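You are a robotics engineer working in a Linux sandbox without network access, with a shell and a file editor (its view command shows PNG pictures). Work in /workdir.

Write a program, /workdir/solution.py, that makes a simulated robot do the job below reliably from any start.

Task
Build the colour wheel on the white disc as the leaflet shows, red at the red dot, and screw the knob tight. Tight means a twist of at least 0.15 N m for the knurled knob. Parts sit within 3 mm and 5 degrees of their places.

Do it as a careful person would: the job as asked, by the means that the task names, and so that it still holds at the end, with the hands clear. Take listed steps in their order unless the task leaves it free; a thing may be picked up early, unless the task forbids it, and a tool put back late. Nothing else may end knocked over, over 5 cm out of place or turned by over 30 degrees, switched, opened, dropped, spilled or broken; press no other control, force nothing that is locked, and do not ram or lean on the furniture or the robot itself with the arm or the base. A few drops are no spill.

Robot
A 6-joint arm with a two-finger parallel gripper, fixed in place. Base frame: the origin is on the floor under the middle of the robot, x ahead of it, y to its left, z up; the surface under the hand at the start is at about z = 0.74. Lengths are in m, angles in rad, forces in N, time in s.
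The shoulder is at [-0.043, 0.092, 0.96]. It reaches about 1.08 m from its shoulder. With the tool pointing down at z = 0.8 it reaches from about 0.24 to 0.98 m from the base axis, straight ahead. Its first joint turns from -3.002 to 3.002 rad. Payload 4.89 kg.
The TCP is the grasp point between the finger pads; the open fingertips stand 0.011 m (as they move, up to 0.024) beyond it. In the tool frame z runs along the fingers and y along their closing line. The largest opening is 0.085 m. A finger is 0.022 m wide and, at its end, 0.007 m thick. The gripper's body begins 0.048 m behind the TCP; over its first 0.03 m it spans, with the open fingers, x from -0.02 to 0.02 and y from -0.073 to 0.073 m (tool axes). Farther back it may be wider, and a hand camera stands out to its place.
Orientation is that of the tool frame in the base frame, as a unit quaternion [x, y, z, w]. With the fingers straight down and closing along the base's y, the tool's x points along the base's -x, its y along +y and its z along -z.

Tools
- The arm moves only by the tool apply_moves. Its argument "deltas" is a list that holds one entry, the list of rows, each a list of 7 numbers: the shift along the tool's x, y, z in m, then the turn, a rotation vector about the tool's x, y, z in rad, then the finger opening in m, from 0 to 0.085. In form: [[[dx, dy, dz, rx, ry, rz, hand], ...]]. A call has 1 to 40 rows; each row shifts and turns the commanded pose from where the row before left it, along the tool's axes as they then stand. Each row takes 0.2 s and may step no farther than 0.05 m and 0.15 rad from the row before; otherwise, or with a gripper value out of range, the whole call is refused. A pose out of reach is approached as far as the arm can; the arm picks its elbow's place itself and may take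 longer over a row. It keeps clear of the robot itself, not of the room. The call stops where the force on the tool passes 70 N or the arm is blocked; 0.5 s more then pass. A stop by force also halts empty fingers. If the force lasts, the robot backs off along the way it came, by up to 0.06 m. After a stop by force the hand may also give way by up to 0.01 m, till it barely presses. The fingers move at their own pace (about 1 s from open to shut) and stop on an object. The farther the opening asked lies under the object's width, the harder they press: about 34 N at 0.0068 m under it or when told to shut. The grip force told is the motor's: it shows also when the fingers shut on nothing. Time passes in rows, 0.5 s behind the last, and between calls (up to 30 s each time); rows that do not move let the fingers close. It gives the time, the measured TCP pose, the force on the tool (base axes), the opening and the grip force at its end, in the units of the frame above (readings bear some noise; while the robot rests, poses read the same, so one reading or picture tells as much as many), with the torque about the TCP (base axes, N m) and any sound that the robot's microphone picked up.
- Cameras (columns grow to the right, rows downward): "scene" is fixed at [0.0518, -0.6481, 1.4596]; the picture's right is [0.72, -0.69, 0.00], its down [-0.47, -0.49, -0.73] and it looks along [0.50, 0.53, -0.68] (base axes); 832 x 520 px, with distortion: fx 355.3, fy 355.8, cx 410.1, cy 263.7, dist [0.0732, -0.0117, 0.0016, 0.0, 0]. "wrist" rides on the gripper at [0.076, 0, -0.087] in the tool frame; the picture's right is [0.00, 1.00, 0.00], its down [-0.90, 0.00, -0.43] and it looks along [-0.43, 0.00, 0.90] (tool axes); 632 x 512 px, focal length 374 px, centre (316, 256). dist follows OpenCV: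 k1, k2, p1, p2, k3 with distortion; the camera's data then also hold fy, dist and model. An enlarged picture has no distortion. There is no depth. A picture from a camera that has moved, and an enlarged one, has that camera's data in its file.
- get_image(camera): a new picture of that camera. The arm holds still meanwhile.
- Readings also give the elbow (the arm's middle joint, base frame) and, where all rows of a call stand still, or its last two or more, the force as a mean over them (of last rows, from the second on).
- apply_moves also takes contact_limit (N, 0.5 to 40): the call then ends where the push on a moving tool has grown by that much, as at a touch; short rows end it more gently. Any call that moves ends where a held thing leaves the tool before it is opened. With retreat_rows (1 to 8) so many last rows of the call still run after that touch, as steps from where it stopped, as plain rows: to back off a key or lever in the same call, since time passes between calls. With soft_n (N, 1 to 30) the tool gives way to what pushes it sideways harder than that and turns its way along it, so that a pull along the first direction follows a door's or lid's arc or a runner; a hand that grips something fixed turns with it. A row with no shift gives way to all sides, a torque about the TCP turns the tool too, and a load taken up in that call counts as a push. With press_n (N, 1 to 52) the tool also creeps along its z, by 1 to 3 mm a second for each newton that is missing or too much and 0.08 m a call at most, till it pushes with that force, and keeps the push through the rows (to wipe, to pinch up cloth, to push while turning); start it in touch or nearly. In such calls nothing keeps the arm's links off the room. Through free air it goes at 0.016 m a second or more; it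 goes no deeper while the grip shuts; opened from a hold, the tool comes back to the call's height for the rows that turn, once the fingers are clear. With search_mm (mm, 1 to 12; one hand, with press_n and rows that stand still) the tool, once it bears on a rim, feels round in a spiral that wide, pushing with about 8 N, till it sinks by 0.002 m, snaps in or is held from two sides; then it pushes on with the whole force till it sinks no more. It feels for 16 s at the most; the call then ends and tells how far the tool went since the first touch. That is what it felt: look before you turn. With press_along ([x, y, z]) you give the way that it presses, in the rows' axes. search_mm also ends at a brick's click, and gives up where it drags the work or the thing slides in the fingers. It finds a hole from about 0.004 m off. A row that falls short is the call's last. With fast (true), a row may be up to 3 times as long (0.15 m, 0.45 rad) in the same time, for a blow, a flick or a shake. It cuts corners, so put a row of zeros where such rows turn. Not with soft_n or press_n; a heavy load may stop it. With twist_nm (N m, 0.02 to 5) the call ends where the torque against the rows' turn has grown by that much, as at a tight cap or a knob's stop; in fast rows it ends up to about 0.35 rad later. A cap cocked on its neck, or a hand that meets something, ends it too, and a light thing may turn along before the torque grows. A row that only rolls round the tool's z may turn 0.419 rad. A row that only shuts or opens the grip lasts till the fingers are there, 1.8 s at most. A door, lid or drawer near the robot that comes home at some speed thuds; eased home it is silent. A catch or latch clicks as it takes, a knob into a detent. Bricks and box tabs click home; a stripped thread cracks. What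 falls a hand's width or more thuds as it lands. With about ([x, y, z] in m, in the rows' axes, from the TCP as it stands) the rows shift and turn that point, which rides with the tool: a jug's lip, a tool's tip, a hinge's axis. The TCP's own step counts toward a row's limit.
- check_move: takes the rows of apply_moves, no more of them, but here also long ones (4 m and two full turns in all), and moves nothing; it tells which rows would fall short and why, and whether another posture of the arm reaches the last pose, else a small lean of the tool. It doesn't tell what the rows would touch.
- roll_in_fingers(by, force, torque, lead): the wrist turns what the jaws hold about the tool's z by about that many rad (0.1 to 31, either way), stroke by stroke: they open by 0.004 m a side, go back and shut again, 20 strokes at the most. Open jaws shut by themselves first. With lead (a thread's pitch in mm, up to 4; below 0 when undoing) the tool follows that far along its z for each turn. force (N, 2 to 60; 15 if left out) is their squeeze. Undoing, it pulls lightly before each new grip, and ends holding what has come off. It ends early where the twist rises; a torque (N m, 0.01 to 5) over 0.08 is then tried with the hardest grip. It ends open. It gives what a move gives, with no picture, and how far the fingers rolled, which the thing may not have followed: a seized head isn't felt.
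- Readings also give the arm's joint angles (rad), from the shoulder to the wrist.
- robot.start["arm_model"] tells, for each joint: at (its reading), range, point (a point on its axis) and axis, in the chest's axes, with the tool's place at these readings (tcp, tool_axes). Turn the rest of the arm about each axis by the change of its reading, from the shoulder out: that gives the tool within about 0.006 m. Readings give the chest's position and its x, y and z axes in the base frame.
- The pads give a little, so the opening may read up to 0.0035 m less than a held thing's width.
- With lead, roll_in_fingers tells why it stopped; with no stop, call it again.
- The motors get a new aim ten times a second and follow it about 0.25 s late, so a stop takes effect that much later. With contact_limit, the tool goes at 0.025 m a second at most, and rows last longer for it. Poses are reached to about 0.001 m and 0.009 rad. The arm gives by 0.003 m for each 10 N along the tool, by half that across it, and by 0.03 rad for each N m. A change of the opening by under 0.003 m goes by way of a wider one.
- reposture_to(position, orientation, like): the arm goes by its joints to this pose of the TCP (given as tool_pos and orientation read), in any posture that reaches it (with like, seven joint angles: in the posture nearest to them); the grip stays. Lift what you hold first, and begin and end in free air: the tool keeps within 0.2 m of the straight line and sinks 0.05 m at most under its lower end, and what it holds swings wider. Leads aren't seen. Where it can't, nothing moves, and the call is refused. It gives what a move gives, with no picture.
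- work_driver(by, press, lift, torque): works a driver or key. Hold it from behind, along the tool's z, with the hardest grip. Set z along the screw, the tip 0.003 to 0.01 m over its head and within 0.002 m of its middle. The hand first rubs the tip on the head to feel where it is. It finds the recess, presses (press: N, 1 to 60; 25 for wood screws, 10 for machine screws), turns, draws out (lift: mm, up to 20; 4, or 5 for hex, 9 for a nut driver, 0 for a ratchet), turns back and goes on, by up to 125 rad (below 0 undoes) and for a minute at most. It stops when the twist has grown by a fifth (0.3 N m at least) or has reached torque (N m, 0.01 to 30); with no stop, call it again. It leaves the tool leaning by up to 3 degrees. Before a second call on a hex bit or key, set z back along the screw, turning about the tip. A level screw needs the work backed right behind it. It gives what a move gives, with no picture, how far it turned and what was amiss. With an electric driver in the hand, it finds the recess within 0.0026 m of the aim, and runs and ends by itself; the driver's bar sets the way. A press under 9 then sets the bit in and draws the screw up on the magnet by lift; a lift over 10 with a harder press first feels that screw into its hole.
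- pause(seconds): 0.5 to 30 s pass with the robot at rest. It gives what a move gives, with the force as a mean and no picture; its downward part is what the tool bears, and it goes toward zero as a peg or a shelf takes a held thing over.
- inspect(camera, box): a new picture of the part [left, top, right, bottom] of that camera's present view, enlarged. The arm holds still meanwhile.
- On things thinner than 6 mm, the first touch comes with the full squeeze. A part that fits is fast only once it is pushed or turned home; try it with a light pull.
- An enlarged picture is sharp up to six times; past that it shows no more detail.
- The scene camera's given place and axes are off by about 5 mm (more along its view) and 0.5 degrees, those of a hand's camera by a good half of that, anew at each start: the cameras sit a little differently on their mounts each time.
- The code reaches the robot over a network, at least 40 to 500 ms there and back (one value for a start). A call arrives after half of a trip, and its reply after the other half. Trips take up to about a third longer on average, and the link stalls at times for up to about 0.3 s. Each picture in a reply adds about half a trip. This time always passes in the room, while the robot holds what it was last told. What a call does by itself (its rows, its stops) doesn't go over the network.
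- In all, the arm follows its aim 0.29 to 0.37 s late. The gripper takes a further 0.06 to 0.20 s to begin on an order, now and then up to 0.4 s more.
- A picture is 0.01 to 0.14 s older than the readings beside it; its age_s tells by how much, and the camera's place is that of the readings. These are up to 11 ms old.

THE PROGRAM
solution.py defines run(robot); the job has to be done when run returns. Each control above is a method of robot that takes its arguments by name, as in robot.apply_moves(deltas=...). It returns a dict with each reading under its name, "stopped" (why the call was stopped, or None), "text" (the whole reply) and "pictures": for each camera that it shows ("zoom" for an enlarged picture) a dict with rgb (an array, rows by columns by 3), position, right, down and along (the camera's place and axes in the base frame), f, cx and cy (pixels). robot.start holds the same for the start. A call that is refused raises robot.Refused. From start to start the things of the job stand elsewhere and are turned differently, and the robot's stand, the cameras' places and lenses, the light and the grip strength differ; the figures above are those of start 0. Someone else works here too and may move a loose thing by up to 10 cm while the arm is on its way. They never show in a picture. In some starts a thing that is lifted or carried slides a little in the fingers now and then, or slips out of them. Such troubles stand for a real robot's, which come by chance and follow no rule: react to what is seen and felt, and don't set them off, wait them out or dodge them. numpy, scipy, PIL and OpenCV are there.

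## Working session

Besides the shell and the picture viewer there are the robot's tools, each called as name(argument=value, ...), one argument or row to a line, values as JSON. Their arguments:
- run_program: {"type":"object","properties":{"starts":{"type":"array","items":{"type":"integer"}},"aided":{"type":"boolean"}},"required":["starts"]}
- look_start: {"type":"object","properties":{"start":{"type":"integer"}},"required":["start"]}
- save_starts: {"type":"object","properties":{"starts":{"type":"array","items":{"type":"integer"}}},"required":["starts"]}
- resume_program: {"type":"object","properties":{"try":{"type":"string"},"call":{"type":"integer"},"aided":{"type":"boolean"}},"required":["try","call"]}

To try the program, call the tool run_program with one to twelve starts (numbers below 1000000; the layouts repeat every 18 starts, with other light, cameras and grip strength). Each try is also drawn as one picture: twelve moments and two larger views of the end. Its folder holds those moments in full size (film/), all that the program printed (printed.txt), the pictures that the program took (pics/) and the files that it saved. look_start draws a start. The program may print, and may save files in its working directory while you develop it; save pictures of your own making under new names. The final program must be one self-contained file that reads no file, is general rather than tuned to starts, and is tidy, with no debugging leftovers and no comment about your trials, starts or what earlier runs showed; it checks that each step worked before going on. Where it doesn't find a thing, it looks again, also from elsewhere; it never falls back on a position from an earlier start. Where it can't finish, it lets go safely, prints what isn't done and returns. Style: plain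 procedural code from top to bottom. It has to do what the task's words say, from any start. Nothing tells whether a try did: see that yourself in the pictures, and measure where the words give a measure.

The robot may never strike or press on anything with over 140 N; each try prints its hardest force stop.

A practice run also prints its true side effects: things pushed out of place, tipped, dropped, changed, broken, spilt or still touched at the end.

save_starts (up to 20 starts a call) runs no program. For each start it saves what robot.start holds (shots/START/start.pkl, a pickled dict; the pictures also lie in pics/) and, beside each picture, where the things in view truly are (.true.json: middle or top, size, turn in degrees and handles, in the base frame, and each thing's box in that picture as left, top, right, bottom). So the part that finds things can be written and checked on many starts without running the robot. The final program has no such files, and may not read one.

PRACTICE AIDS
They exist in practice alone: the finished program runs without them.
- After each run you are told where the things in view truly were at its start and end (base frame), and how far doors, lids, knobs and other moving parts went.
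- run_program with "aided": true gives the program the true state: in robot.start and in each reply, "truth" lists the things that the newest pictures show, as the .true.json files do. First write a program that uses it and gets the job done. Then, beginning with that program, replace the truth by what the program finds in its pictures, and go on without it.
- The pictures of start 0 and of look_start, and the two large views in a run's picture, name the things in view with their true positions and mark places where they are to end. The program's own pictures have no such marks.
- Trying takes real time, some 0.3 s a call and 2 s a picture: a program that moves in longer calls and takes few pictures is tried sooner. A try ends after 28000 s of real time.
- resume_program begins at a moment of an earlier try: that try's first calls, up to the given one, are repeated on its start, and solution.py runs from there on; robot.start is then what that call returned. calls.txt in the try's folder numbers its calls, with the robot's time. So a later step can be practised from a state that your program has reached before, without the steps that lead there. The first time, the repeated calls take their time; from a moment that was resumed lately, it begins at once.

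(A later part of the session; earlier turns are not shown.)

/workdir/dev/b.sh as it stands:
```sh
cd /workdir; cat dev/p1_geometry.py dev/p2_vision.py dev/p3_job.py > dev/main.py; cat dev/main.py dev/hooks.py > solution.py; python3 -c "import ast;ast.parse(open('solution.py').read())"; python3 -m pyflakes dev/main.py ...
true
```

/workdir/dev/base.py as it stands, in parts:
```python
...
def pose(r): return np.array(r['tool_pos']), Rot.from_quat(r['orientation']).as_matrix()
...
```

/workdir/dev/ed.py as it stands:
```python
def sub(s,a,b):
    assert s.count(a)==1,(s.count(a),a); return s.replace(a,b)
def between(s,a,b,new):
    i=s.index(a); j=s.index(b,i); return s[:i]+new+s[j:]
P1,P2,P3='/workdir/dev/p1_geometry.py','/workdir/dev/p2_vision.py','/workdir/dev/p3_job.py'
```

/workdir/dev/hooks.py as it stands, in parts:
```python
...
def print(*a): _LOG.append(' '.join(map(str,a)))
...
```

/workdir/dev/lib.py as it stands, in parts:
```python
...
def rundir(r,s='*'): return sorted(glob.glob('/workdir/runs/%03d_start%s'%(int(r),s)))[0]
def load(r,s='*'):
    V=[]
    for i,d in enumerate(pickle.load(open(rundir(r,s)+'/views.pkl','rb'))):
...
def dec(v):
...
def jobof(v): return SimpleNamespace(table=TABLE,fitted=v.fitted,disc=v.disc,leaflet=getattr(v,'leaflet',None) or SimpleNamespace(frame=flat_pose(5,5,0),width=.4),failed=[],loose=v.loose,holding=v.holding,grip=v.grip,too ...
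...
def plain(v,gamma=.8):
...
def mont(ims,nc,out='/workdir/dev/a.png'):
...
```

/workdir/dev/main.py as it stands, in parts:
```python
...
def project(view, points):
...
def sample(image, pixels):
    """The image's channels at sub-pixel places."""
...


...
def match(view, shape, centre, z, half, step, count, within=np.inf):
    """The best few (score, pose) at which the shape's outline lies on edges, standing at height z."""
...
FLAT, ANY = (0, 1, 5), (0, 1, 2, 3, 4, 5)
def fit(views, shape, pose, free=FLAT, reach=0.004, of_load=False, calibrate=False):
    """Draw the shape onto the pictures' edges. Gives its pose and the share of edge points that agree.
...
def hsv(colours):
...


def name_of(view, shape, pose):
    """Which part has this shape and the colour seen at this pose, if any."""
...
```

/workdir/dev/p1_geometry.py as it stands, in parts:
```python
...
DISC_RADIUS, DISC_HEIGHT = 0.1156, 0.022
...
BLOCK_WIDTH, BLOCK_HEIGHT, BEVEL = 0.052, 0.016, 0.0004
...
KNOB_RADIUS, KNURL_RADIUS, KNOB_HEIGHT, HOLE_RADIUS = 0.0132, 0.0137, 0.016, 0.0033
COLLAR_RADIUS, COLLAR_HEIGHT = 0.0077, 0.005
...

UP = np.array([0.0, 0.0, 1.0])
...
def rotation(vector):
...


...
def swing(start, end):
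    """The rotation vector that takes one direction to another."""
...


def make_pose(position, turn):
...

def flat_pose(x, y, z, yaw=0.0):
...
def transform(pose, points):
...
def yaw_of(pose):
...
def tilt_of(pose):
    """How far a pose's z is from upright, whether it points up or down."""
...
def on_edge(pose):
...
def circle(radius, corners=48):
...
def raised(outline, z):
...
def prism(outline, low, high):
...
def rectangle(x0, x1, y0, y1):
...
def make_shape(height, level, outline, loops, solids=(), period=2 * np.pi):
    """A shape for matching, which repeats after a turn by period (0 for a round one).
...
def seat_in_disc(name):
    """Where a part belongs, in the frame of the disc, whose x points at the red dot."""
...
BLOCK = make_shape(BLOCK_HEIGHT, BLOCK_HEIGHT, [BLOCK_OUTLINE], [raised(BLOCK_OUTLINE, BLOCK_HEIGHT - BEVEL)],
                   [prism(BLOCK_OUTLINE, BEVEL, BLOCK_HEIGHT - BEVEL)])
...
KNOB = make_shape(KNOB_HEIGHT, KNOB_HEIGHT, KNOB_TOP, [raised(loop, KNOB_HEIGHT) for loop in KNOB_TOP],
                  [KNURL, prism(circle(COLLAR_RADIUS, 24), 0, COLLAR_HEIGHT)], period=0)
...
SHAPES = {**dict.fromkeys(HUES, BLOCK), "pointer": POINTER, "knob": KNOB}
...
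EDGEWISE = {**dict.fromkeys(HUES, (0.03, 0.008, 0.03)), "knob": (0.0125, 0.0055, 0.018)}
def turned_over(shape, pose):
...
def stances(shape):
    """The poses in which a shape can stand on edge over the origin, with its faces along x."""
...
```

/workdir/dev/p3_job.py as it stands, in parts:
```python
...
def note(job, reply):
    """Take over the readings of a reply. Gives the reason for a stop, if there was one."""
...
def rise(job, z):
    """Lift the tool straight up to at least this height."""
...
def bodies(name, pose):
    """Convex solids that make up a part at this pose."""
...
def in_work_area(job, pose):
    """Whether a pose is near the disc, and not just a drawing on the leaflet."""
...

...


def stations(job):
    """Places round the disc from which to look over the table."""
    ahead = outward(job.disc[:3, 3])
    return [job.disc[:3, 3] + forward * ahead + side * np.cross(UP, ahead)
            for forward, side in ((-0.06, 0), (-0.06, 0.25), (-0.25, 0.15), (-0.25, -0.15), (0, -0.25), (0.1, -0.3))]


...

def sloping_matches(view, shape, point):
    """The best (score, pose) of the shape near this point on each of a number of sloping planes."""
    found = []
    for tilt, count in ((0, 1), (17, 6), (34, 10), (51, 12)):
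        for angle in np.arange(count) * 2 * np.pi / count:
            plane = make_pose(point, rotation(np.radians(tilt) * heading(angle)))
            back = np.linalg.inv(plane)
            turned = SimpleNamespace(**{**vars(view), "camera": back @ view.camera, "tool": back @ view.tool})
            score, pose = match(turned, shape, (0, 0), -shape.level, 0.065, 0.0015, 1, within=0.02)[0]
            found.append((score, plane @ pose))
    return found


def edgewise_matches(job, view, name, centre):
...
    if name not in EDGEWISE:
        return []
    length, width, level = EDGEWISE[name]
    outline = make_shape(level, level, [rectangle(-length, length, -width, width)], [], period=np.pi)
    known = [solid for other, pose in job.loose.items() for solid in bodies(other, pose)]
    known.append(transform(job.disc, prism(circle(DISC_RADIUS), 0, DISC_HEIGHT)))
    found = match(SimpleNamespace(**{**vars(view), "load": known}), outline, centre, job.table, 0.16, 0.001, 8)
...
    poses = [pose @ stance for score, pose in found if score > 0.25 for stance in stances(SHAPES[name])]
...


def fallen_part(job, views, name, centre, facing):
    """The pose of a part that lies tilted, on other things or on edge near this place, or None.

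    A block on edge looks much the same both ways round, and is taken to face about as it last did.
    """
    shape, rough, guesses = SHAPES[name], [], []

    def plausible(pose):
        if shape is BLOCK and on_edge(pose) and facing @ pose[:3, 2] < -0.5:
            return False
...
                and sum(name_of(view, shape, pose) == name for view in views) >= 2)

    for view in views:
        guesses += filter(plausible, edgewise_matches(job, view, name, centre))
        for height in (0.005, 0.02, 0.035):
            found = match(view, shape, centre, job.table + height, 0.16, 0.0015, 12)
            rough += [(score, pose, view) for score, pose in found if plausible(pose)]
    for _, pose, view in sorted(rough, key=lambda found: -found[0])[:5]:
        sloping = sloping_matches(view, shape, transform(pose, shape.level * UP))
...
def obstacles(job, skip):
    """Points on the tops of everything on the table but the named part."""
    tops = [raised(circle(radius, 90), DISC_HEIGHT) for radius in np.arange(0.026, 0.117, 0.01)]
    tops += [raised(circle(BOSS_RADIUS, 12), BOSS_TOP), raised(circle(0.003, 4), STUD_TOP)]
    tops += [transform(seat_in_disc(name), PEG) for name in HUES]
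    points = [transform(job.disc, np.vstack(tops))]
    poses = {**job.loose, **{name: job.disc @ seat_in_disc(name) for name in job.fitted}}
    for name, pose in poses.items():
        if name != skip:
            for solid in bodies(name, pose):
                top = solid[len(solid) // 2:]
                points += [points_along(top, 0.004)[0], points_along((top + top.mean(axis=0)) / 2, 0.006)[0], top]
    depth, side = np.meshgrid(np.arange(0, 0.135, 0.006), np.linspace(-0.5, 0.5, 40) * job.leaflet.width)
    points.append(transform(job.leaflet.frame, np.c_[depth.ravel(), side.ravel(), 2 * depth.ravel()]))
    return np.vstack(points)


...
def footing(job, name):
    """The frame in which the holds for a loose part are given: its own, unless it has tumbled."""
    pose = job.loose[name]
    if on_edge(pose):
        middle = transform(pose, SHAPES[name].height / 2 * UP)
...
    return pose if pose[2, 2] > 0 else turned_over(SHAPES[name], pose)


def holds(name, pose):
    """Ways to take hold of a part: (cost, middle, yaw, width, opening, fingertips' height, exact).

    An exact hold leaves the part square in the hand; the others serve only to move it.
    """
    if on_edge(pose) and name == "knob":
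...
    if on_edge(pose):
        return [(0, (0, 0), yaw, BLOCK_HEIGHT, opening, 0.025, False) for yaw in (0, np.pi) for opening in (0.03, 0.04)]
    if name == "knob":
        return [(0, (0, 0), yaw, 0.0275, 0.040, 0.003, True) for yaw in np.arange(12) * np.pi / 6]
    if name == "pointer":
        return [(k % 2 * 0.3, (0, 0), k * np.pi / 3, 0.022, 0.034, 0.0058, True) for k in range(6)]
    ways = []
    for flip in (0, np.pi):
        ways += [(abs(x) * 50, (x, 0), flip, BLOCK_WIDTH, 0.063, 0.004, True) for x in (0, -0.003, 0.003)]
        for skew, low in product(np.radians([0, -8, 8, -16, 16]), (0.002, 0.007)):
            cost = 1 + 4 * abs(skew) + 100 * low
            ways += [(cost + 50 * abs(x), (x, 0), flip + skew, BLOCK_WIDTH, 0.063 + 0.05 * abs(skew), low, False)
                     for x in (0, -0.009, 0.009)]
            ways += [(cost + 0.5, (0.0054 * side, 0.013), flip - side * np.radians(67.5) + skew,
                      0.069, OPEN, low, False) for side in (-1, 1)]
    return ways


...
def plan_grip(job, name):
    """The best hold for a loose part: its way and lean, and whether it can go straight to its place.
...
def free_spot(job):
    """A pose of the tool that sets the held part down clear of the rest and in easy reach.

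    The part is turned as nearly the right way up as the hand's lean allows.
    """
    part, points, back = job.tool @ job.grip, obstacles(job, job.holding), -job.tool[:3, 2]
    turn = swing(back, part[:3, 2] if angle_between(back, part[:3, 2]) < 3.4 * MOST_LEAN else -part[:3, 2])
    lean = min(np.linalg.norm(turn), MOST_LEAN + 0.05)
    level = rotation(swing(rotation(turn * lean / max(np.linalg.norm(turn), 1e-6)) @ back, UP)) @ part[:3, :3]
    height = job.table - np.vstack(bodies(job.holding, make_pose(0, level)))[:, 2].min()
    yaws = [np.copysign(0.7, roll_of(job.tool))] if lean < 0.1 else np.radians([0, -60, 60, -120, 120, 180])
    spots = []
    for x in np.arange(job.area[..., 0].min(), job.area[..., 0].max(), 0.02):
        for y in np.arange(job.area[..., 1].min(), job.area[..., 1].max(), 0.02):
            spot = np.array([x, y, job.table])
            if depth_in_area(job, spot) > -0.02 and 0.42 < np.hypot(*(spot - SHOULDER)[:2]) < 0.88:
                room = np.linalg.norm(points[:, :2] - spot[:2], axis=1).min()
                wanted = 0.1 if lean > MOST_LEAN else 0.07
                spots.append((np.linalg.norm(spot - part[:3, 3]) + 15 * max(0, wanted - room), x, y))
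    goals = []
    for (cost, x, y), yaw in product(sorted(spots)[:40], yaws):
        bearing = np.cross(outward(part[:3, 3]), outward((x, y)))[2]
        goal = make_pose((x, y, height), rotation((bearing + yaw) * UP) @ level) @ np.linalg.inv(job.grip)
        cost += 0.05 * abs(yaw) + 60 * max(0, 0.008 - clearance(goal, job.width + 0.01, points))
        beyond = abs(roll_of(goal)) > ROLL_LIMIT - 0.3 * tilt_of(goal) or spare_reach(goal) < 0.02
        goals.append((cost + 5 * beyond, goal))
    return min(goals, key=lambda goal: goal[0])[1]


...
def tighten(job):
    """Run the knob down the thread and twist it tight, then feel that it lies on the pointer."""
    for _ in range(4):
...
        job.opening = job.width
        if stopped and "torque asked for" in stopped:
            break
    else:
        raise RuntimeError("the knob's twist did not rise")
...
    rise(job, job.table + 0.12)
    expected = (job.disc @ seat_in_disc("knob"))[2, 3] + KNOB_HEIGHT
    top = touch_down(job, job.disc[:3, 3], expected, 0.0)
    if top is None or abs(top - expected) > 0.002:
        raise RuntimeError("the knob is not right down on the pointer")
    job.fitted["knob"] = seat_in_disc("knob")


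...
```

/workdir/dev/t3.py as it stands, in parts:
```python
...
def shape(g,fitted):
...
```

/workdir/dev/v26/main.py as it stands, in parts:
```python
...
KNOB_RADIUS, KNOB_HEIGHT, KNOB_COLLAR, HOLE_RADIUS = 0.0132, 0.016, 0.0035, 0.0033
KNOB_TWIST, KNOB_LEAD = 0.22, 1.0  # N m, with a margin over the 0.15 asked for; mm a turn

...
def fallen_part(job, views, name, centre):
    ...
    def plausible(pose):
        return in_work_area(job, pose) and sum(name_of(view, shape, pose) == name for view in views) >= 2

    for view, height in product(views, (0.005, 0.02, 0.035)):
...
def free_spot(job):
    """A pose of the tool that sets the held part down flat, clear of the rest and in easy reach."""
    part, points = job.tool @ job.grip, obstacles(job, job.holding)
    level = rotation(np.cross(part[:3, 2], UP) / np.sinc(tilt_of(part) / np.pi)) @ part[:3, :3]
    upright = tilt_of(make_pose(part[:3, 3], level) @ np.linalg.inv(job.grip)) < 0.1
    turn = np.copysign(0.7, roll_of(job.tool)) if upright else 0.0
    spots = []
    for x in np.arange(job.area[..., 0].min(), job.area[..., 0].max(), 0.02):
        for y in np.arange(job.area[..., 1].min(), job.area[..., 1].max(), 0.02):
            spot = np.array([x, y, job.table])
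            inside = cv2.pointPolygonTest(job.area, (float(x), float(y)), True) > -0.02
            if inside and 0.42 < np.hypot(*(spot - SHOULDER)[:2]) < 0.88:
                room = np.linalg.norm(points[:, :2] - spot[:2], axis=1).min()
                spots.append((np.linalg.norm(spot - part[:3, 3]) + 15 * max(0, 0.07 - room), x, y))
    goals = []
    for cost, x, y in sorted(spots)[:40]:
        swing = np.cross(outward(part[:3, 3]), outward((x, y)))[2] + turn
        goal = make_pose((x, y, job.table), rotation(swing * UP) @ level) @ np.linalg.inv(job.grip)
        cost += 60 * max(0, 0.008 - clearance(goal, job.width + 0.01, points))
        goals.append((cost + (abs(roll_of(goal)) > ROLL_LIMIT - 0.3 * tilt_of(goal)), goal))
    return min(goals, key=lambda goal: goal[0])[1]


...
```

run_program(
  starts=[31,34,35],
  aided=true,
)

```text
start 31: the program ran to its end; ended at 952 s after 284 calls; force stops 0; side effects: none; picture: runs/035_start31/film.png
truly, at the start (base frame, m): wheel disc middle [0.66, -0.13, 0.773], turned -90.0 degrees; red colour block middle [0.506, -0.418, 0.748], turned -27.0 degrees; orange colour block middle [0.674, 0.051, 0.748], turned -82.0 degrees; yellow colour block middle [0.79, -0.443, 0.748], turned -180.0 degrees; green colour block middle [0.553, 0.072, 0.748], turned 59.0 degrees; teal colour block middle [0.389, -0.281, 0.748], turned -132.0 degrees; blue colour block middle [0.767, 0.064, 0.748], turned -146.0 degrees; purple colour block middle [0.449, 0.03, 0.748], turned 173.0 degrees; pink colour block middle [0.567, -0.31, 0.748], turned 68.0 degrees; three-armed pointer middle [0.382, -0.146, 0.747], turned -41.0 degrees; knurled knob middle [0.659, -0.383, 0.748], turned -42.0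 degrees
truly, at the end (base frame, m): wheel disc middle [0.659, -0.13, 0.773], turned -90.0 degrees; red colour block middle [0.593, -0.13, 0.77], turned 90.0 degrees; orange colour block middle [0.612, -0.083, 0.77], turned 45.0 degrees; yellow colour block middle [0.659, -0.064, 0.77], turned 0.0 degrees; green colour block middle [0.706, -0.083, 0.77], turned -45.0 degrees; teal colour block middle [0.725, -0.13, 0.77], turned -90.0 degrees; blue colour block middle [0.705, -0.176, 0.77], turned -135.0 degrees; purple colour block middle [0.659, -0.196, 0.77], turned 180.0 degrees; pink colour block middle [0.612, -0.176, 0.77], turned 135.0 degrees; three-armed pointer middle [0.647, -0.13, 0.786], turned -90.0 degrees; knurled knob middle [0.659, -0.13, 0.801], turned -66.0 degrees; leaflet middle [0.929, -0.13, 0.873], turned -90.0 degrees
[]

start 34: the program ran to its end; ended at 1035 s after 328 calls; force stops 0; side effects: none; picture: runs/035_start34/film.png
truly, at the start (base frame, m): wheel disc middle [0.743, 0.3, 0.773], turned -39.0 degrees; red colour block middle [0.891, 0.117, 0.748], turned -47.0 degrees; orange colour block middle [0.572, 0.145, 0.748], turned 37.0 degrees; yellow colour block middle [1.007, 0.152, 0.748], turned -48.0 degrees; green colour block middle [0.385, 0.336, 0.748], turned -128.0 degrees; teal colour block middle [0.687, -0.047, 0.748], turned 87.0 degrees; blue colour block middle [0.587, 0.625, 0.748], turned 165.0 degrees; purple colour block middle [0.46, 0.431, 0.748], turned 132.0 degrees; pink colour block middle [0.84, 0.008, 0.748], turned 70.0 degrees; three-armed pointer middle [0.53, 0.238, 0.747], turned 130.0 degrees; knurled knob middle [0.655, 0.109, 0.748], turned -5.0 degrees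; brass spacer middle [0.895, -0.088, 0.746], turned -50.0 degrees; pressure block middle [0.94, -0.042, 0.747], turned -41.0 degrees
truly, at the end (base frame, m): wheel disc middle [0.742, 0.3, 0.773], turned -46.0 degrees; red colour block middle [0.695, 0.254, 0.77], turned 134.0 degrees; orange colour block middle [0.676, 0.301, 0.77], turned 89.0 degrees; yellow colour block middle [0.696, 0.347, 0.77], turned 44.0 degrees; green colour block middle [0.743, 0.366, 0.77], turned -1.0 degrees; teal colour block middle [0.79, 0.346, 0.77], turned -45.0 degrees; blue colour block middle [0.809, 0.299, 0.77], turned -91.0 degrees; purple colour block middle [0.789, 0.253, 0.77], turned -136.0 degrees; pink colour block middle [0.742, 0.234, 0.77], turned 179.0 degrees; three-armed pointer middle [0.754, 0.296, 0.786], turned 74.0 degrees; knurled knob middle [0.742, 0.3, 0.801], turned -30.0 degrees; leaflet middle [0.89, 0.494, 0.873], turned -45.0 degrees; thumb nut middle [0.99, 0.007, 0.748], turned -45.0 degrees; pressure block middle [0.94, -0.042, 0.747], turned -41.0 degrees
[]

start 35: the program ran to its end; ended at 856 s after 276 calls; force stops 0; side effects: none; picture: runs/035_start35/film.png
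truly, at the start (base frame, m): wheel disc middle [0.678, 0.368, 0.773], turned -40.0 degrees; red colour block middle [0.569, 0.076, 0.748], turned 73.0 degrees; orange colour block middle [0.552, 0.509, 0.748], turned -41.0 degrees; yellow colour block middle [0.873, 0.281, 0.748], turned -49.0 degrees; green colour block middle [0.355, 0.377, 0.748], turned -91.0 degrees; teal colour block middle [0.811, 0.016, 0.748], turned 65.0 degrees; blue colour block middle [0.5, 0.611, 0.748], turned -46.0 degrees; purple colour block middle [0.449, 0.446, 0.748], turned -31.0 degrees; pink colour block middle [0.803, 0.218, 0.748], turned 118.0 degrees; three-armed pointer middle [0.487, 0.247, 0.747], turned -56.0 degrees; knurled knob middle [0.686, 0.143, 0.748], turned 72.0 degrees; brass spacer middle [0.859, -0.053, 0.746], turned -50.0 degrees; pressure block middle [0.905, -0.007, 0.747], turned -41.0 degrees; brass spacer middle [0.902, -0.095, 0.746], turned -40.0 degrees; thumb nut middle [0.955, 0.043, 0.748], turned -45.0 degrees; pressure block middle [0.948, -0.049, 0.747], turned -49.0 degrees
truly, at the end (base frame, m): wheel disc middle [0.677, 0.368, 0.773], turned -44.0 degrees; red colour block middle [0.631, 0.32, 0.77], turned 136.0 degrees; orange colour block middle [0.611, 0.366, 0.77], turned 91.0 degrees; yellow colour block middle [0.629, 0.413, 0.77], turned 46.0 degrees; green colour block middle [0.676, 0.434, 0.77], turned 1.0 degrees; teal colour block middle [0.723, 0.415, 0.77], turned -44.0 degrees; blue colour block middle [0.743, 0.369, 0.77], turned -89.0 degrees; purple colour block middle [0.725, 0.322, 0.77], turned -134.0 degrees; pink colour block middle [0.678, 0.302, 0.77], turned -179.0 degrees; three-armed pointer middle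 [0.668, 0.359, 0.786], turned -43.0 degrees; knurled knob middle [0.677, 0.368, 0.801], turned 62.0 degrees; leaflet middle [0.854, 0.53, 0.873], turned -45.0 degrees
[]
```

```bash
cd /workdir; grep -h "TIGHT\|sound" runs/035_start*/log.txt | sed "s/the twist at the wrist rose to/TW/g; s/fingers rolled/r/" | cut -c1-170
```

```text
TIGHT run None ['chest axes: [[1.0, 0.0, 0.0], [0.0, 1.0, 0.0], [0.0, 0.0, 1.0]]', 'r: 18.326', 'strokes: 7'] ([-14.0, -90.0, -90.0], 0.804)
TIGHT run None ['chest axes: [[1.0, 0.0, 0.0], [0.0, 1.0, 0.0], [0.0, 0.0, 1.0]]', 'r: 15.708', 'strokes: 6'] ([165.0, -90.0, -90.0], 0.802)
TIGHT run TW the torque asked for ['r: 3.56', 'strokes: 4', 'stopped: TW the torque asked for'] ([-41.0, -90.0, -90.0], 0.801)
TIGHT 0.1 ['r: 0.017', 'strokes: 2', 'stopped: TW the torque asked for'] ([-46.0, -90.0, -90.0], 0.801)
TIGHT 0.1 ['r: 0.017', 'strokes: 2', 'stopped: TW the torque asked for'] ([-46.0, -90.0, -90.0], 0.801)
TIGHT 0.15 ['r: 0.017', 'strokes: 2', 'stopped: TW the torque asked for'] ([-50.0, -90.0, -90.0], 0.801)
TIGHT 0.15 ['r: 0.0', 'strokes: 2', 'stopped: TW the torque asked for'] ([-52.0, -90.0, -90.0], 0.801)
TIGHT 0.18 ['r: 0.017', 'strokes: 2', 'stopped: TW the torque asked for'] ([-53.0, -90.0, -90.0], 0.801)
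TIGHT 0.22 ['r: 0.017', 'strokes: 2', 'stopped: TW the torque asked for'] ([-57.0, -90.0, -90.0], 0.801)
TIGHT 0.22 ['r: 0.0', 'strokes: 2', 'stopped: TW the torque asked for'] ([-59.0, -90.0, -90.0], 0.801)
TIGHT 0.22 ['r: 0.017', 'strokes: 2', 'stopped: TW the torque asked for'] ([-61.0, -90.0, -90.0], 0.801)
TIGHT 0.26 ['r: 0.0', 'strokes: 2', 'stopped: TW the torque asked for'] ([-63.0, -90.0, -90.0], 0.801)
TIGHT 0.26 ['r: 0.0', 'strokes: 2', 'stopped: TW the torque asked for'] ([-63.0, -90.0, -90.0], 0.801)
TIGHT 0.3 ['r: 1.501', 'strokes: 2'] ([-64.0, -90.0, -90.0], 0.801)
TIGHT 0.3 ['r: 0.017', 'strokes: 2', 'stopped: TW the torque asked for'] ([-64.0, -90.0, -90.0], 0.801)
TIGHT 0.35 ['r: 1.501', 'strokes: 3'] ([-65.0, -90.0, -90.0], 0.801)
TIGHT 0.4 ['r: 1.501', 'strokes: 3'] ([-66.0, -90.0, -90.0], 0.801)
TIGHT run None ['chest axes: [[1.0, 0.0, 0.0], [0.0, 1.0, 0.0], [0.0, 0.0, 1.0]]', 'r: 18.326', 'strokes: 7'] ([35.0, -39.0, 81.0], 0.804)
TIGHT run None ['chest axes: [[1.0, 0.0, 0.0], [0.0, 1.0, 0.0], [0.0, 0.0, 1.0]]', 'r: 15.708', 'strokes: 6'] ([-147.0, -39.0, 81.0], 0.802)
TIGHT run TW the torque asked for ['r: 3.508', 'strokes: 4', 'stopped: TW the torque asked for'] ([3.0, -39.0, 81.0], 0.801)
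TIGHT 0.1 ['r: 0.0', 'strokes: 2', 'stopped: TW the torque asked for'] ([1.0, -39.0, 81.0], 0.801)
TIGHT 0.1 ['r: 0.0', 'strokes: 2', 'stopped: TW the torque asked for'] ([0.0, -39.0, 81.0], 0.801)
TIGHT 0.15 ['r: 0.0', 'strokes: 2', 'stopped: TW the torque asked for'] ([-3.0, -39.0, 81.0], 0.801)
TIGHT 0.15 ['r: 0.0', 'strokes: 2', 'stopped: TW the torque asked for'] ([-4.0, -39.0, 81.0], 0.801)
TIGHT 0.18 ['r: 0.0', 'strokes: 2', 'stopped: TW the torque asked for'] ([-5.0, -39.0, 81.0], 0.801)
TIGHT 0.22 ['r: 0.0', 'strokes: 2', 'stopped: TW the torque asked for'] ([-9.0, -39.0, 81.0], 0.801)
TIGHT 0.22 ['r: 0.0', 'strokes: 2', 'stopped: TW the torque asked for'] ([-10.0, -39.0, 81.0], 0.801)
TIGHT 0.22 ['r: 0.0', 'strokes: 2', 'stopped: TW the torque asked for'] ([-11.0, -39.0, 81.0], 0.801)
TIGHT 0.26 ['r: 0.0', 'strokes: 2', 'stopped: TW the torque asked for'] ([-13.0, -39.0, 81.0], 0.801)
TIGHT 0.26 ['r: 0.0', 'strokes: 2', 'stopped: TW the torque asked for'] ([-15.0, -39.0, 81.0], 0.801)
TIGHT 0.3 ['r: 0.0', 'strokes: 2', 'stopped: TW the torque asked for'] ([-18.0, -39.0, 81.0], 0.801)
TIGHT 0.3 ['r: 0.0', 'strokes: 2', 'stopped: TW the torque asked for'] ([-22.0, -39.0, 81.0], 0.801)
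TIGHT 0.35 ['r: 0.0', 'strokes: 2', 'stopped: TW the torque asked for'] ([-26.0, -42.0, 78.0], 0.801)
TIGHT 0.4 ['r: 0.0', 'strokes: 2', 'stopped: TW the torque asked for'] ([-30.0, -46.0, 74.0], 0.801)
TIGHT run None ['chest axes: [[1.0, 0.0, 0.0], [0.0, 1.0, 0.0], [0.0, 0.0, 1.0]]', 'r: 18.326', 'strokes: 8'] ([125.0, -40.0, -39.0], 0.804)
TIGHT run None ['chest axes: [[1.0, 0.0, 0.0], [0.0, 1.0, 0.0], [0.0, 0.0, 1.0]]', 'r: 15.708', 'strokes: 6'] ([-56.0, -40.0, -39.0], 0.802)
TIGHT run TW the torque asked for ['r: 3.543', 'strokes: 4', 'stopped: TW the torque asked for'] ([95.0, -40.0, -39.0], 0.801)
TIGHT 0.1 ['r: 0.017', 'strokes: 2', 'stopped: TW the torque asked for'] ([92.0, -40.0, -39.0], 0.801)
TIGHT 0.1 ['r: 0.017', 'strokes: 2', 'stopped: TW the torque asked for'] ([90.0, -40.0, -39.0], 0.801)
TIGHT 0.15 ['r: 0.017', 'strokes: 2', 'stopped: TW the torque asked for'] ([87.0, -40.0, -39.0], 0.801)
TIGHT 0.15 ['r: 0.017', 'strokes: 2', 'stopped: TW the torque asked for'] ([86.0, -40.0, -39.0], 0.801)
TIGHT 0.18 ['r: 0.017', 'strokes: 2', 'stopped: TW the torque asked for'] ([84.0, -40.0, -39.0], 0.801)
TIGHT 0.22 ['r: 0.0', 'strokes: 2', 'stopped: TW the torque asked for'] ([80.0, -40.0, -39.0], 0.801)
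TIGHT 0.22 ['r: 0.0', 'strokes: 2', 'stopped: TW the torque asked for'] ([80.0, -40.0, -39.0], 0.801)
TIGHT 0.22 ['r: 0.0', 'strokes: 2', 'stopped: TW the torque asked for'] ([80.0, -40.0, -39.0], 0.801)
TIGHT 0.26 ['r: 0.0', 'strokes: 2', 'stopped: TW the torque asked for'] ([79.0, -40.0, -39.0], 0.801)
TIGHT 0.26 ['r: 0.0', 'strokes: 2', 'stopped: TW the torque asked for'] ([75.0, -40.0, -39.0], 0.801)
TIGHT 0.3 ['r: 0.0', 'strokes: 2', 'stopped: TW the torque asked for'] ([72.0, -40.0, -39.0], 0.801)
TIGHT 0.3 ['r: 0.0', 'strokes: 2', 'stopped: TW the torque asked for'] ([70.0, -40.0, -39.0], 0.801)
TIGHT 0.35 ['r: 0.0', 'strokes: 2', 'stopped: TW the torque asked for'] ([66.0, -41.0, -40.0], 0.801)
TIGHT 0.4 ['r: 0.0', 'strokes: 2', 'stopped: TW the torque asked for'] ([62.0, -44.0, -43.0], 0.801)
```

```bash
cd /workdir && python3 - <<'E'
exec(open('dev/ed.py').read())
s=open(P1).read()
s=between(s,"KNOB_TWIST, KNOB_LEAD =","\nUP = ","""KNOB_LEAD = 1.0  # mm a turn
SNUG_TWIST, FINAL_TWIST = 0.2, 0.28  # N m, both over the 0.15 asked for
""")
open(P1,'w').write(s)
s=open(P3).read()
s=between(s,"""    for _ in range(4):
        stopped = note(job, job.robot.roll_in_fingers""","    rise(job, job.table + 0.12)\n    expected",'''    for _ in range(4):
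        stopped = note(job, job.robot.roll_in_fingers(by=25.0, torque=SNUG_TWIST, lead=KNOB_LEAD))
        job.opening = job.width
        if stopped and "torque asked for" in stopped:
            break
    else:
        raise RuntimeError("the knob's twist did not rise")
    for _ in range(2):  # short strokes, as the fingers or the disc may slide first
        note(job, job.robot.roll_in_fingers(by=0.3, torque=FINAL_TWIST, lead=KNOB_LEAD))
''')
s=between(s,"def edgewise_matches","def fallen_part",'''def edgewise_matches(job, view, name, centre):
    """Poses of a part standing on edge on the table or the disc, where the view shows such an outline."""
    if name not in EDGEWISE:
        return []
    length, width, level = EDGEWISE[name]
    outline = make_shape(level, level, [rectangle(-length, length, -width, width)], [], period=np.pi)
    known = [solid for other, pose in job.loose.items() for solid in bodies(other, pose)]
    known.append(transform(job.disc, prism(circle(DISC_RADIUS), 0, DISC_HEIGHT)))
    found = match(SimpleNamespace(**{**vars(view), "load": known}), outline, centre, job.table, 0.16, 0.001, 8)
    for height in (DISC_HEIGHT, DISC_HEIGHT + BLOCK_HEIGHT) * int(np.hypot(*(centre - job.disc[:3, 3])[:2]) < 0.2):
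        found += match(view, outline, job.disc[:3, 3], job.table + height, 0.14, 0.001, 12, within=DISC_RADIUS)
    poses = [pose @ stance for score, pose in found if score > 0.25 for stance in stances(SHAPES[name])]
    return poses + [turned_over(SHAPES[name], pose) for pose in poses]


''')
s=sub(s,"""        return in_work_area(job, pose) and sum(name_of(view, shape, pose) == name for view in views) >= 2
""","""        return (in_work_area(job, pose) and depth_in_area(job, pose[:3, 3]) > -0.125
                and sum(name_of(view, shape, pose) == name for view in views) >= 2)
""")
s=sub(s,"def stations(job):",'''def depth_in_area(job, point):
    """How far a point lies inside the stretch of table that the disc and the parts first took up."""
    return cv2.pointPolygonTest(job.area, (float(point[0]), float(point[1])), True)


def stations(job):''')
s=sub(s,"""            inside = cv2.pointPolygonTest(job.area, (float(x), float(y)), True) > -0.02
            if inside and 0.42""","""            if depth_in_area(job, spot) > -0.02 and 0.42""")
s=sub(s,"""        return flat_pose(*middle[:2], job.table, np.arctan2(pose[0, 2], -pose[1, 2]))""","""        foot = max(job.table, np.vstack(bodies(name, pose))[:, 2].min())
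        return flat_pose(*middle[:2], foot, np.arctan2(pose[0, 2], -pose[1, 2]))""")
s=sub(s,"""        return [(0, (0, 0), yaw, 0.0275, 0.045, 0.008, False) for yaw in (-np.pi / 2, np.pi / 2)]
""","""        return ([(0, (0, 0), yaw, 0.0275, 0.045, 0.008, False) for yaw in (-np.pi / 2, np.pi / 2)]
                + [(2, (0, 0), yaw, KNOB_HEIGHT, 0.028, 0.008, False) for yaw in (0, np.pi)])
""")
open(P3,'w').write(s)
E
sh dev/b.sh; cat > dev/t18.py <<'E'
exec(open('dev/lib.py').read())
V=load(32,29); views=[dec(V[i]) for i in (98,99,100)]; job=jobof(views[0]); job.loose={}
job.area=cv2.convexHull(np.float32([p[:2,3] for p in [V[11].disc,*V[11].loose.values()]]))
c=np.array([0.608,-0.247,0.776])
ims=[cv2.resize(cv2.getRectSubPix(plain(v),(160,130),tuple(map(float,project(v,c)))),None,fx=2.5,fy=2.5,interpolation=cv2.INTER_CUBIC) for v in views]; mont(ims,3)
t0=time.time(); p=fallen_part(job,views,'knob',c+[.01,.005,0],UP)
print(None if p is None else (np.round(1000*(transform(p,.008*UP)-c),1),np.round(p[:3,2],2),fit(views,KNOB,p,ANY)[1]),time.time()-t0)
if p is not None:
    job.loose['knob']=p; print(plan_grip(job,'knob'))
E
python3 dev/t18.py
```

```text
(array([ 90.8, 109.9,  -5.1]), array([0.03, 0.95, 0.3 ]), 0.5733333333333334) 96.12164974212646
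((0, (0, 0), 1.5707963267948966, 0.0275, 0.045, 0.008, False), np.float64(0.0), False)
```

View /workdir/dev/a.png

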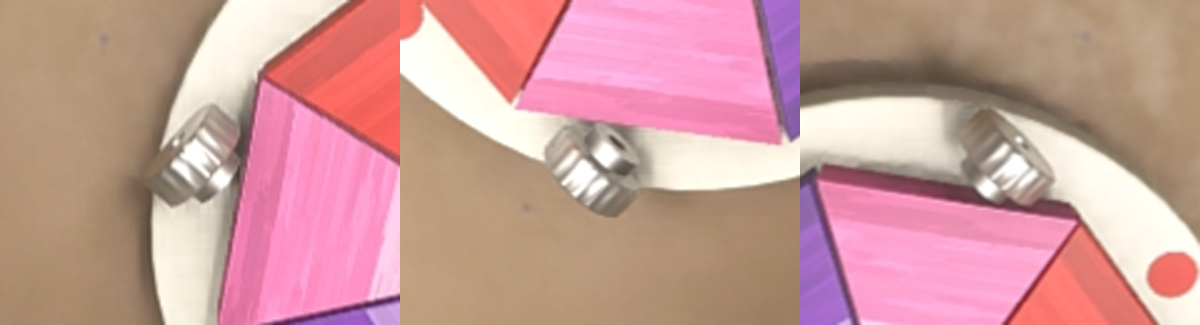

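```bash
cd /workdir && cat > dev/t18.py <<'E'
exec(open('dev/lib.py').read())
V=load(32,29); views=[dec(V[i]) for i in (98,99,100)]; job=jobof(views[0]); job.loose={}
c=np.array([0.608,-0.247,0.776])
res=[]
for v in views:
    G=edgewise_matches(job,v,'knob',c+[.01,.005,0]); print(len(G),sorted(round(1000*np.linalg.norm(transform(p,.008*UP)-c)) for p in G)[:6])
best=[]
for yaw in np.radians(np.arange(0,360,20)):
    p=flat_pose(c[0],c[1],.762,yaw)@stances(KNOB)[0]
    p,ag=fit(views,KNOB,p,ANY); best.append((round(ag,2),np.round(1000*(transform(p,.008*UP)-c)).tolist(),np.round(p[:3,2],2).tolist(),[name_of(v,KNOB,p) for v in views]))
print(*sorted(best,key=lambda b:-b[0])[:3],sep='\n')
p=make_pose(c+[.0908,.1099,-.0051],rotation(swing(UP,np.array([.03,.95,.3]))))@flat_pose(0,0,-.008)
print([np.round(hsv(sample(v.rgb,project(v,transform(p,raised(circle(.008,16),.016))))),2) for v in views])
E
python3 dev/t18.py
```

```text
48 [56, 56, 59, 59, 61, 61]
48 [23, 23, 33, 33, 38, 38]
58 [26, 26, 30, 30, 38, 38]
(0.68, [-0.0, 0.0, 0.0], [-0.98, -0.19, -0.01], ['knob', 'knob', 'knob'])
(0.64, [-0.0, 1.0, 0.0], [-0.99, -0.14, 0.03], ['knob', 'knob', 'knob'])
(0.56, [1.0, -0.0, 0.0], [-0.96, -0.27, 0.04], ['knob', 'knob', 'knob'])
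[array([57.17,  0.47,  0.98], dtype=float32), array([41.21,  0.25,  0.49], dtype=float32), array([60.06,  0.35,  1.  ], dtype=float32)]
```

```bash
cd /workdir && python3 - <<'E'
exec(open('dev/ed.py').read())
s=open(P3).read()
s=between(s,"    known = [solid for other, pose in job.loose.items()","    poses = [pose @ stance",'''    parts = [solid for other, pose in known_poses(job).items() for solid in bodies(other, pose)]
    disc, found = transform(job.disc, prism(circle(DISC_RADIUS), 0, DISC_HEIGHT)), []
    for known, place, height, within in ((parts + [disc], centre, 0, np.inf),
                                         (parts, job.disc[:3, 3], DISC_HEIGHT, DISC_RADIUS)):
        rest = SimpleNamespace(**{**vars(view), "load": known})
        found += match(rest, outline, place, job.table + height, 0.16, 0.001, 8, within)
''')
s=sub(s,"def sloping_matches(view",'''def known_poses(job):
    return {**job.loose, **{name: job.disc @ seat_in_disc(name) for name in job.fitted}}


def sloping_matches(view''')
s=sub(s,"""    poses = {**job.loose, **{name: job.disc @ seat_in_disc(name) for name in job.fitted}}
    for name, pose in poses.items():
""","""    for name, pose in known_poses(job).items():
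""")
s=sub(s,"""    shape, rough, guesses = SHAPES[name], [], []

    def plausible(pose):
        if shape is BLOCK and on_edge(pose) and facing @ pose[:3, 2] < -0.5:
            return False
        return (in_work_area(job, pose) and depth_in_area(job, pose[:3, 3]) > -0.125
""","""    shape, points, rough, guesses = SHAPES[name], obstacles(job, name), [], []

    def plausible(pose):
        middle = transform(pose, shape.height / 2 * UP)
        buried = (points[np.linalg.norm(points[:, :2] - middle[:2], axis=1) < 0.008, 2] > middle[2] + 0.004).any()
        if buried or (shape is BLOCK and on_edge(pose) and facing @ pose[:3, 2] < -0.5):
            return False
        return (in_work_area(job, pose) and depth_in_area(job, middle) > -0.125
""")
open(P3,'w').write(s)
E
sh dev/b.sh; cat > dev/t19.py <<'E'
exec(open('dev/lib.py').read())
from multiprocessing import Pool
import re
cases=[(32,29,'knob',98)]
for r,ss in ((32,(27,28,29,30)),):
    for s in ss:
        L=open(rundir(r,s)+'/log.txt').read()
        for m in re.finditer(r'DROP (\w+) V(\d+)(?:(?!DROP).)*?fallen_part \(\1\) = <',L,re.S):
            if 'upside' not in m[0] and 'None\n' not in m[0].split('hover')[-1].split('\n',1)[1]: cases.append((r,s,m[1],int(m[2])+1))
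cases+=[(31,7,'knob',20),(31,0,'knob',18)]
def f(a):
    r,s,n,i0=a
    V=load(r,s); views=[dec(V[i]) for i in range(i0,i0+3)]; job=jobof(views[0]); job.loose=dict(views[-1].loose); job.loose.pop(n,None)
    job.area=cv2.convexHull(np.float32([p[:2,3] for p in [V[11].disc,*V[11].loose.values()]]))
    t=[t for t in views[0].truth if n in t['name'].split()][0]; c=np.array(t['centre'])
    t0=time.time(); p=fallen_part(job,views,n,c+[.012,-.007,0],UP)
    return a,t['tilt'],None if p is None else (np.round(1000*(transform(p,.008*UP)-c)).tolist(),int(np.degrees(tilt_of(p)))),int(time.time()-t0)
for x in Pool(2).imap(f,cases): print(*x,flush=True)
E
timeout 570 python3 dev/t19.py
```

```text
(32, 29, 'knob', 98) 90 None 56
(32, 27, 'orange', 24) 34 ([-0.0, -0.0, 0.0], 34) 137
(32, 27, 'yellow', 36) 24 ([0.0, -0.0, 1.0], 23) 58
(32, 27, 'pointer', 82) 23 ([5.0, -11.0, -4.0], 23) 19
(32, 27, 'pointer', 89) 0 ([-8.0, -10.0, 2.0], 0) 19
(32, 27, 'knob', 100) 0 ([0.0, -0.0, 0.0], 1) 49
(32, 27, 'knob', 107) 0 ([1.0, 0.0, 1.0], 0) 62
(32, 28, 'purple', 53) 24 ([-1.0, 0.0, 1.0], 24) 50
(32, 28, 'pointer', 71) 0 ([3.0, -13.0, 2.0], 0) 17
(32, 28, 'pointer', 78) 0 ([6.0, -12.0, 2.0], 0) 18
(32, 28, 'knob', 89) 0 ([-1.0, 1.0, 0.0], 1) 59
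(32, 28, 'knob', 96) 0 ([-1.0, 1.0, -0.0], 1) 61
(32, 28, 'knob', 103) 0 ([-0.0, 1.0, 0.0], 0) 50
(32, 29, 'orange', 19) 31 ([-0.0, -0.0, 1.0], 31) 95
(32, 29, 'pointer', 84) 21 ([-11.0, 5.0, -3.0], 20) 18
(32, 30, 'red', 13) 25 ([-0.0, -0.0, 0.0], 25) 57
(32, 30, 'blue', 51) 24 ([-0.0, 0.0, 1.0], 23) 28
(32, 30, 'pointer', 76) 18 ([13.0, -0.0, 4.0], 18) 16
(32, 30, 'knob', 89) 0 ([1.0, 0.0, 1.0], 0) 56
(31, 7, 'knob', 20) 90 ([-0.0, -0.0, 0.0], 88) 25
(31, 0, 'knob', 18) 90 ([-1.0, 0.0, 0.0], 89) 45
```

```bash
cd /workdir && cat > dev/t18.py <<'E'
exec(open('dev/lib.py').read())
V=load(32,29); views=[dec(V[i]) for i in (98,99,100)]; job=jobof(views[0]); job.loose={}
c=np.array([0.608,-0.247,0.776])
length,width,level=EDGEWISE['knob']
outline = make_shape(level, level, [rectangle(-length, length, -width, width)], [], period=np.pi)
parts = [solid for other, pose in known_poses(job).items() for solid in bodies(other, pose)]
for v in views:
    F=match(SimpleNamespace(**{**vars(v),'load':parts}),outline,job.disc[:3,3],.762,.16,.001,8,DISC_RADIUS)
    print([(round(s,2),round(1000*np.hypot(*(p[:2,3]-c[:2]))),round(np.degrees(yaw_of(p)))) for s,p in F])
    print('  near',[(round(s,2),round(1000*np.hypot(*(p[:2,3]-c[:2]))),round(np.degrees(yaw_of(p)))) for s,p in match(v,outline,c,.762,.05,.001,1,.006)])
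E
python3 dev/t18.py
```

```text
[(0.5, 200, 95), (0.48, 80, 0), (0.43, 203, 95), (0.43, 90, 0), (0.42, 70, 175), (0.42, 24, 145), (0.38, 61, 170), (0.37, 98, 10)]
  near [(0.26, 4, 135)]
[(0.44, 90, 0), (0.38, 80, 175), (0.38, 100, 5), (0.36, 28, 115), (0.36, 6, 95), (0.35, 28, 145), (0.35, 129, 55), (0.34, 129, 50)]
  near [(0.35, 5, 100)]
[(0.52, 199, 95), (0.47, 118, 20), (0.44, 60, 160), (0.44, 197, 95), (0.42, 50, 155), (0.42, 202, 100), (0.41, 109, 15), (0.39, 126, 30)]
  near [(0.32, 6, 100)]
```

```bash
cd /workdir && python3 - <<'E'
exec(open('dev/ed.py').read())
s=open(P3).read()
s=between(s,"    parts = [solid for other, pose in known_poses(job).items()","    poses = [pose @ stance",'''    known = [solid for other, pose in job.loose.items() for solid in bodies(other, pose)]
    known.append(transform(job.disc, prism(circle(DISC_RADIUS), 0, DISC_HEIGHT)))
    found = match(SimpleNamespace(**{**vars(view), "load": known}), outline, centre, job.table, 0.16, 0.001, 8)
''')
s=sub(s,"Poses of a part standing on edge on the table or the disc, where the view shows such an outline.","Poses of a part standing on edge, where the view shows such an outline among the known things.")
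s=between(s,"def known_poses(job):","def sloping_matches","")
s=sub(s,"""    for name, pose in known_poses(job).items():
""","""    poses = {**job.loose, **{name: job.disc @ seat_in_disc(name) for name in job.fitted}}
    for name, pose in poses.items():
""")
open(P3,'w').write(s)
h=open('dev/hooks.py').read()
if '_tighten' not in h:
    h+='''_tighten=tighten
def tighten(job):
    real=job.robot
    class Spy:
        Refused=real.Refused
        def __getattr__(self,n): return getattr(real,n)
        def roll_in_fingers(self,**k):
            r=real.roll_in_fingers(**k)
            if r['stopped'] or k['by']<1:
                T={t['name']:t['yaw'] for t in real.get_image(camera='wrist').get('truth') or []}
                print('TIGHT',k['torque'],'reached' if r['stopped'] else 'not',T.get('knurled knob'),T.get('wheel disc'))
            return r
    job.robot=Spy()
    try: _tighten(job)
    finally: job.robot=real
'''
    open('dev/hooks.py','w').write(h)
E
sh dev/b.sh; mkdir -p dev/v36; cp dev/p?_*.py dev/v36/
```

```text
(no output)
```

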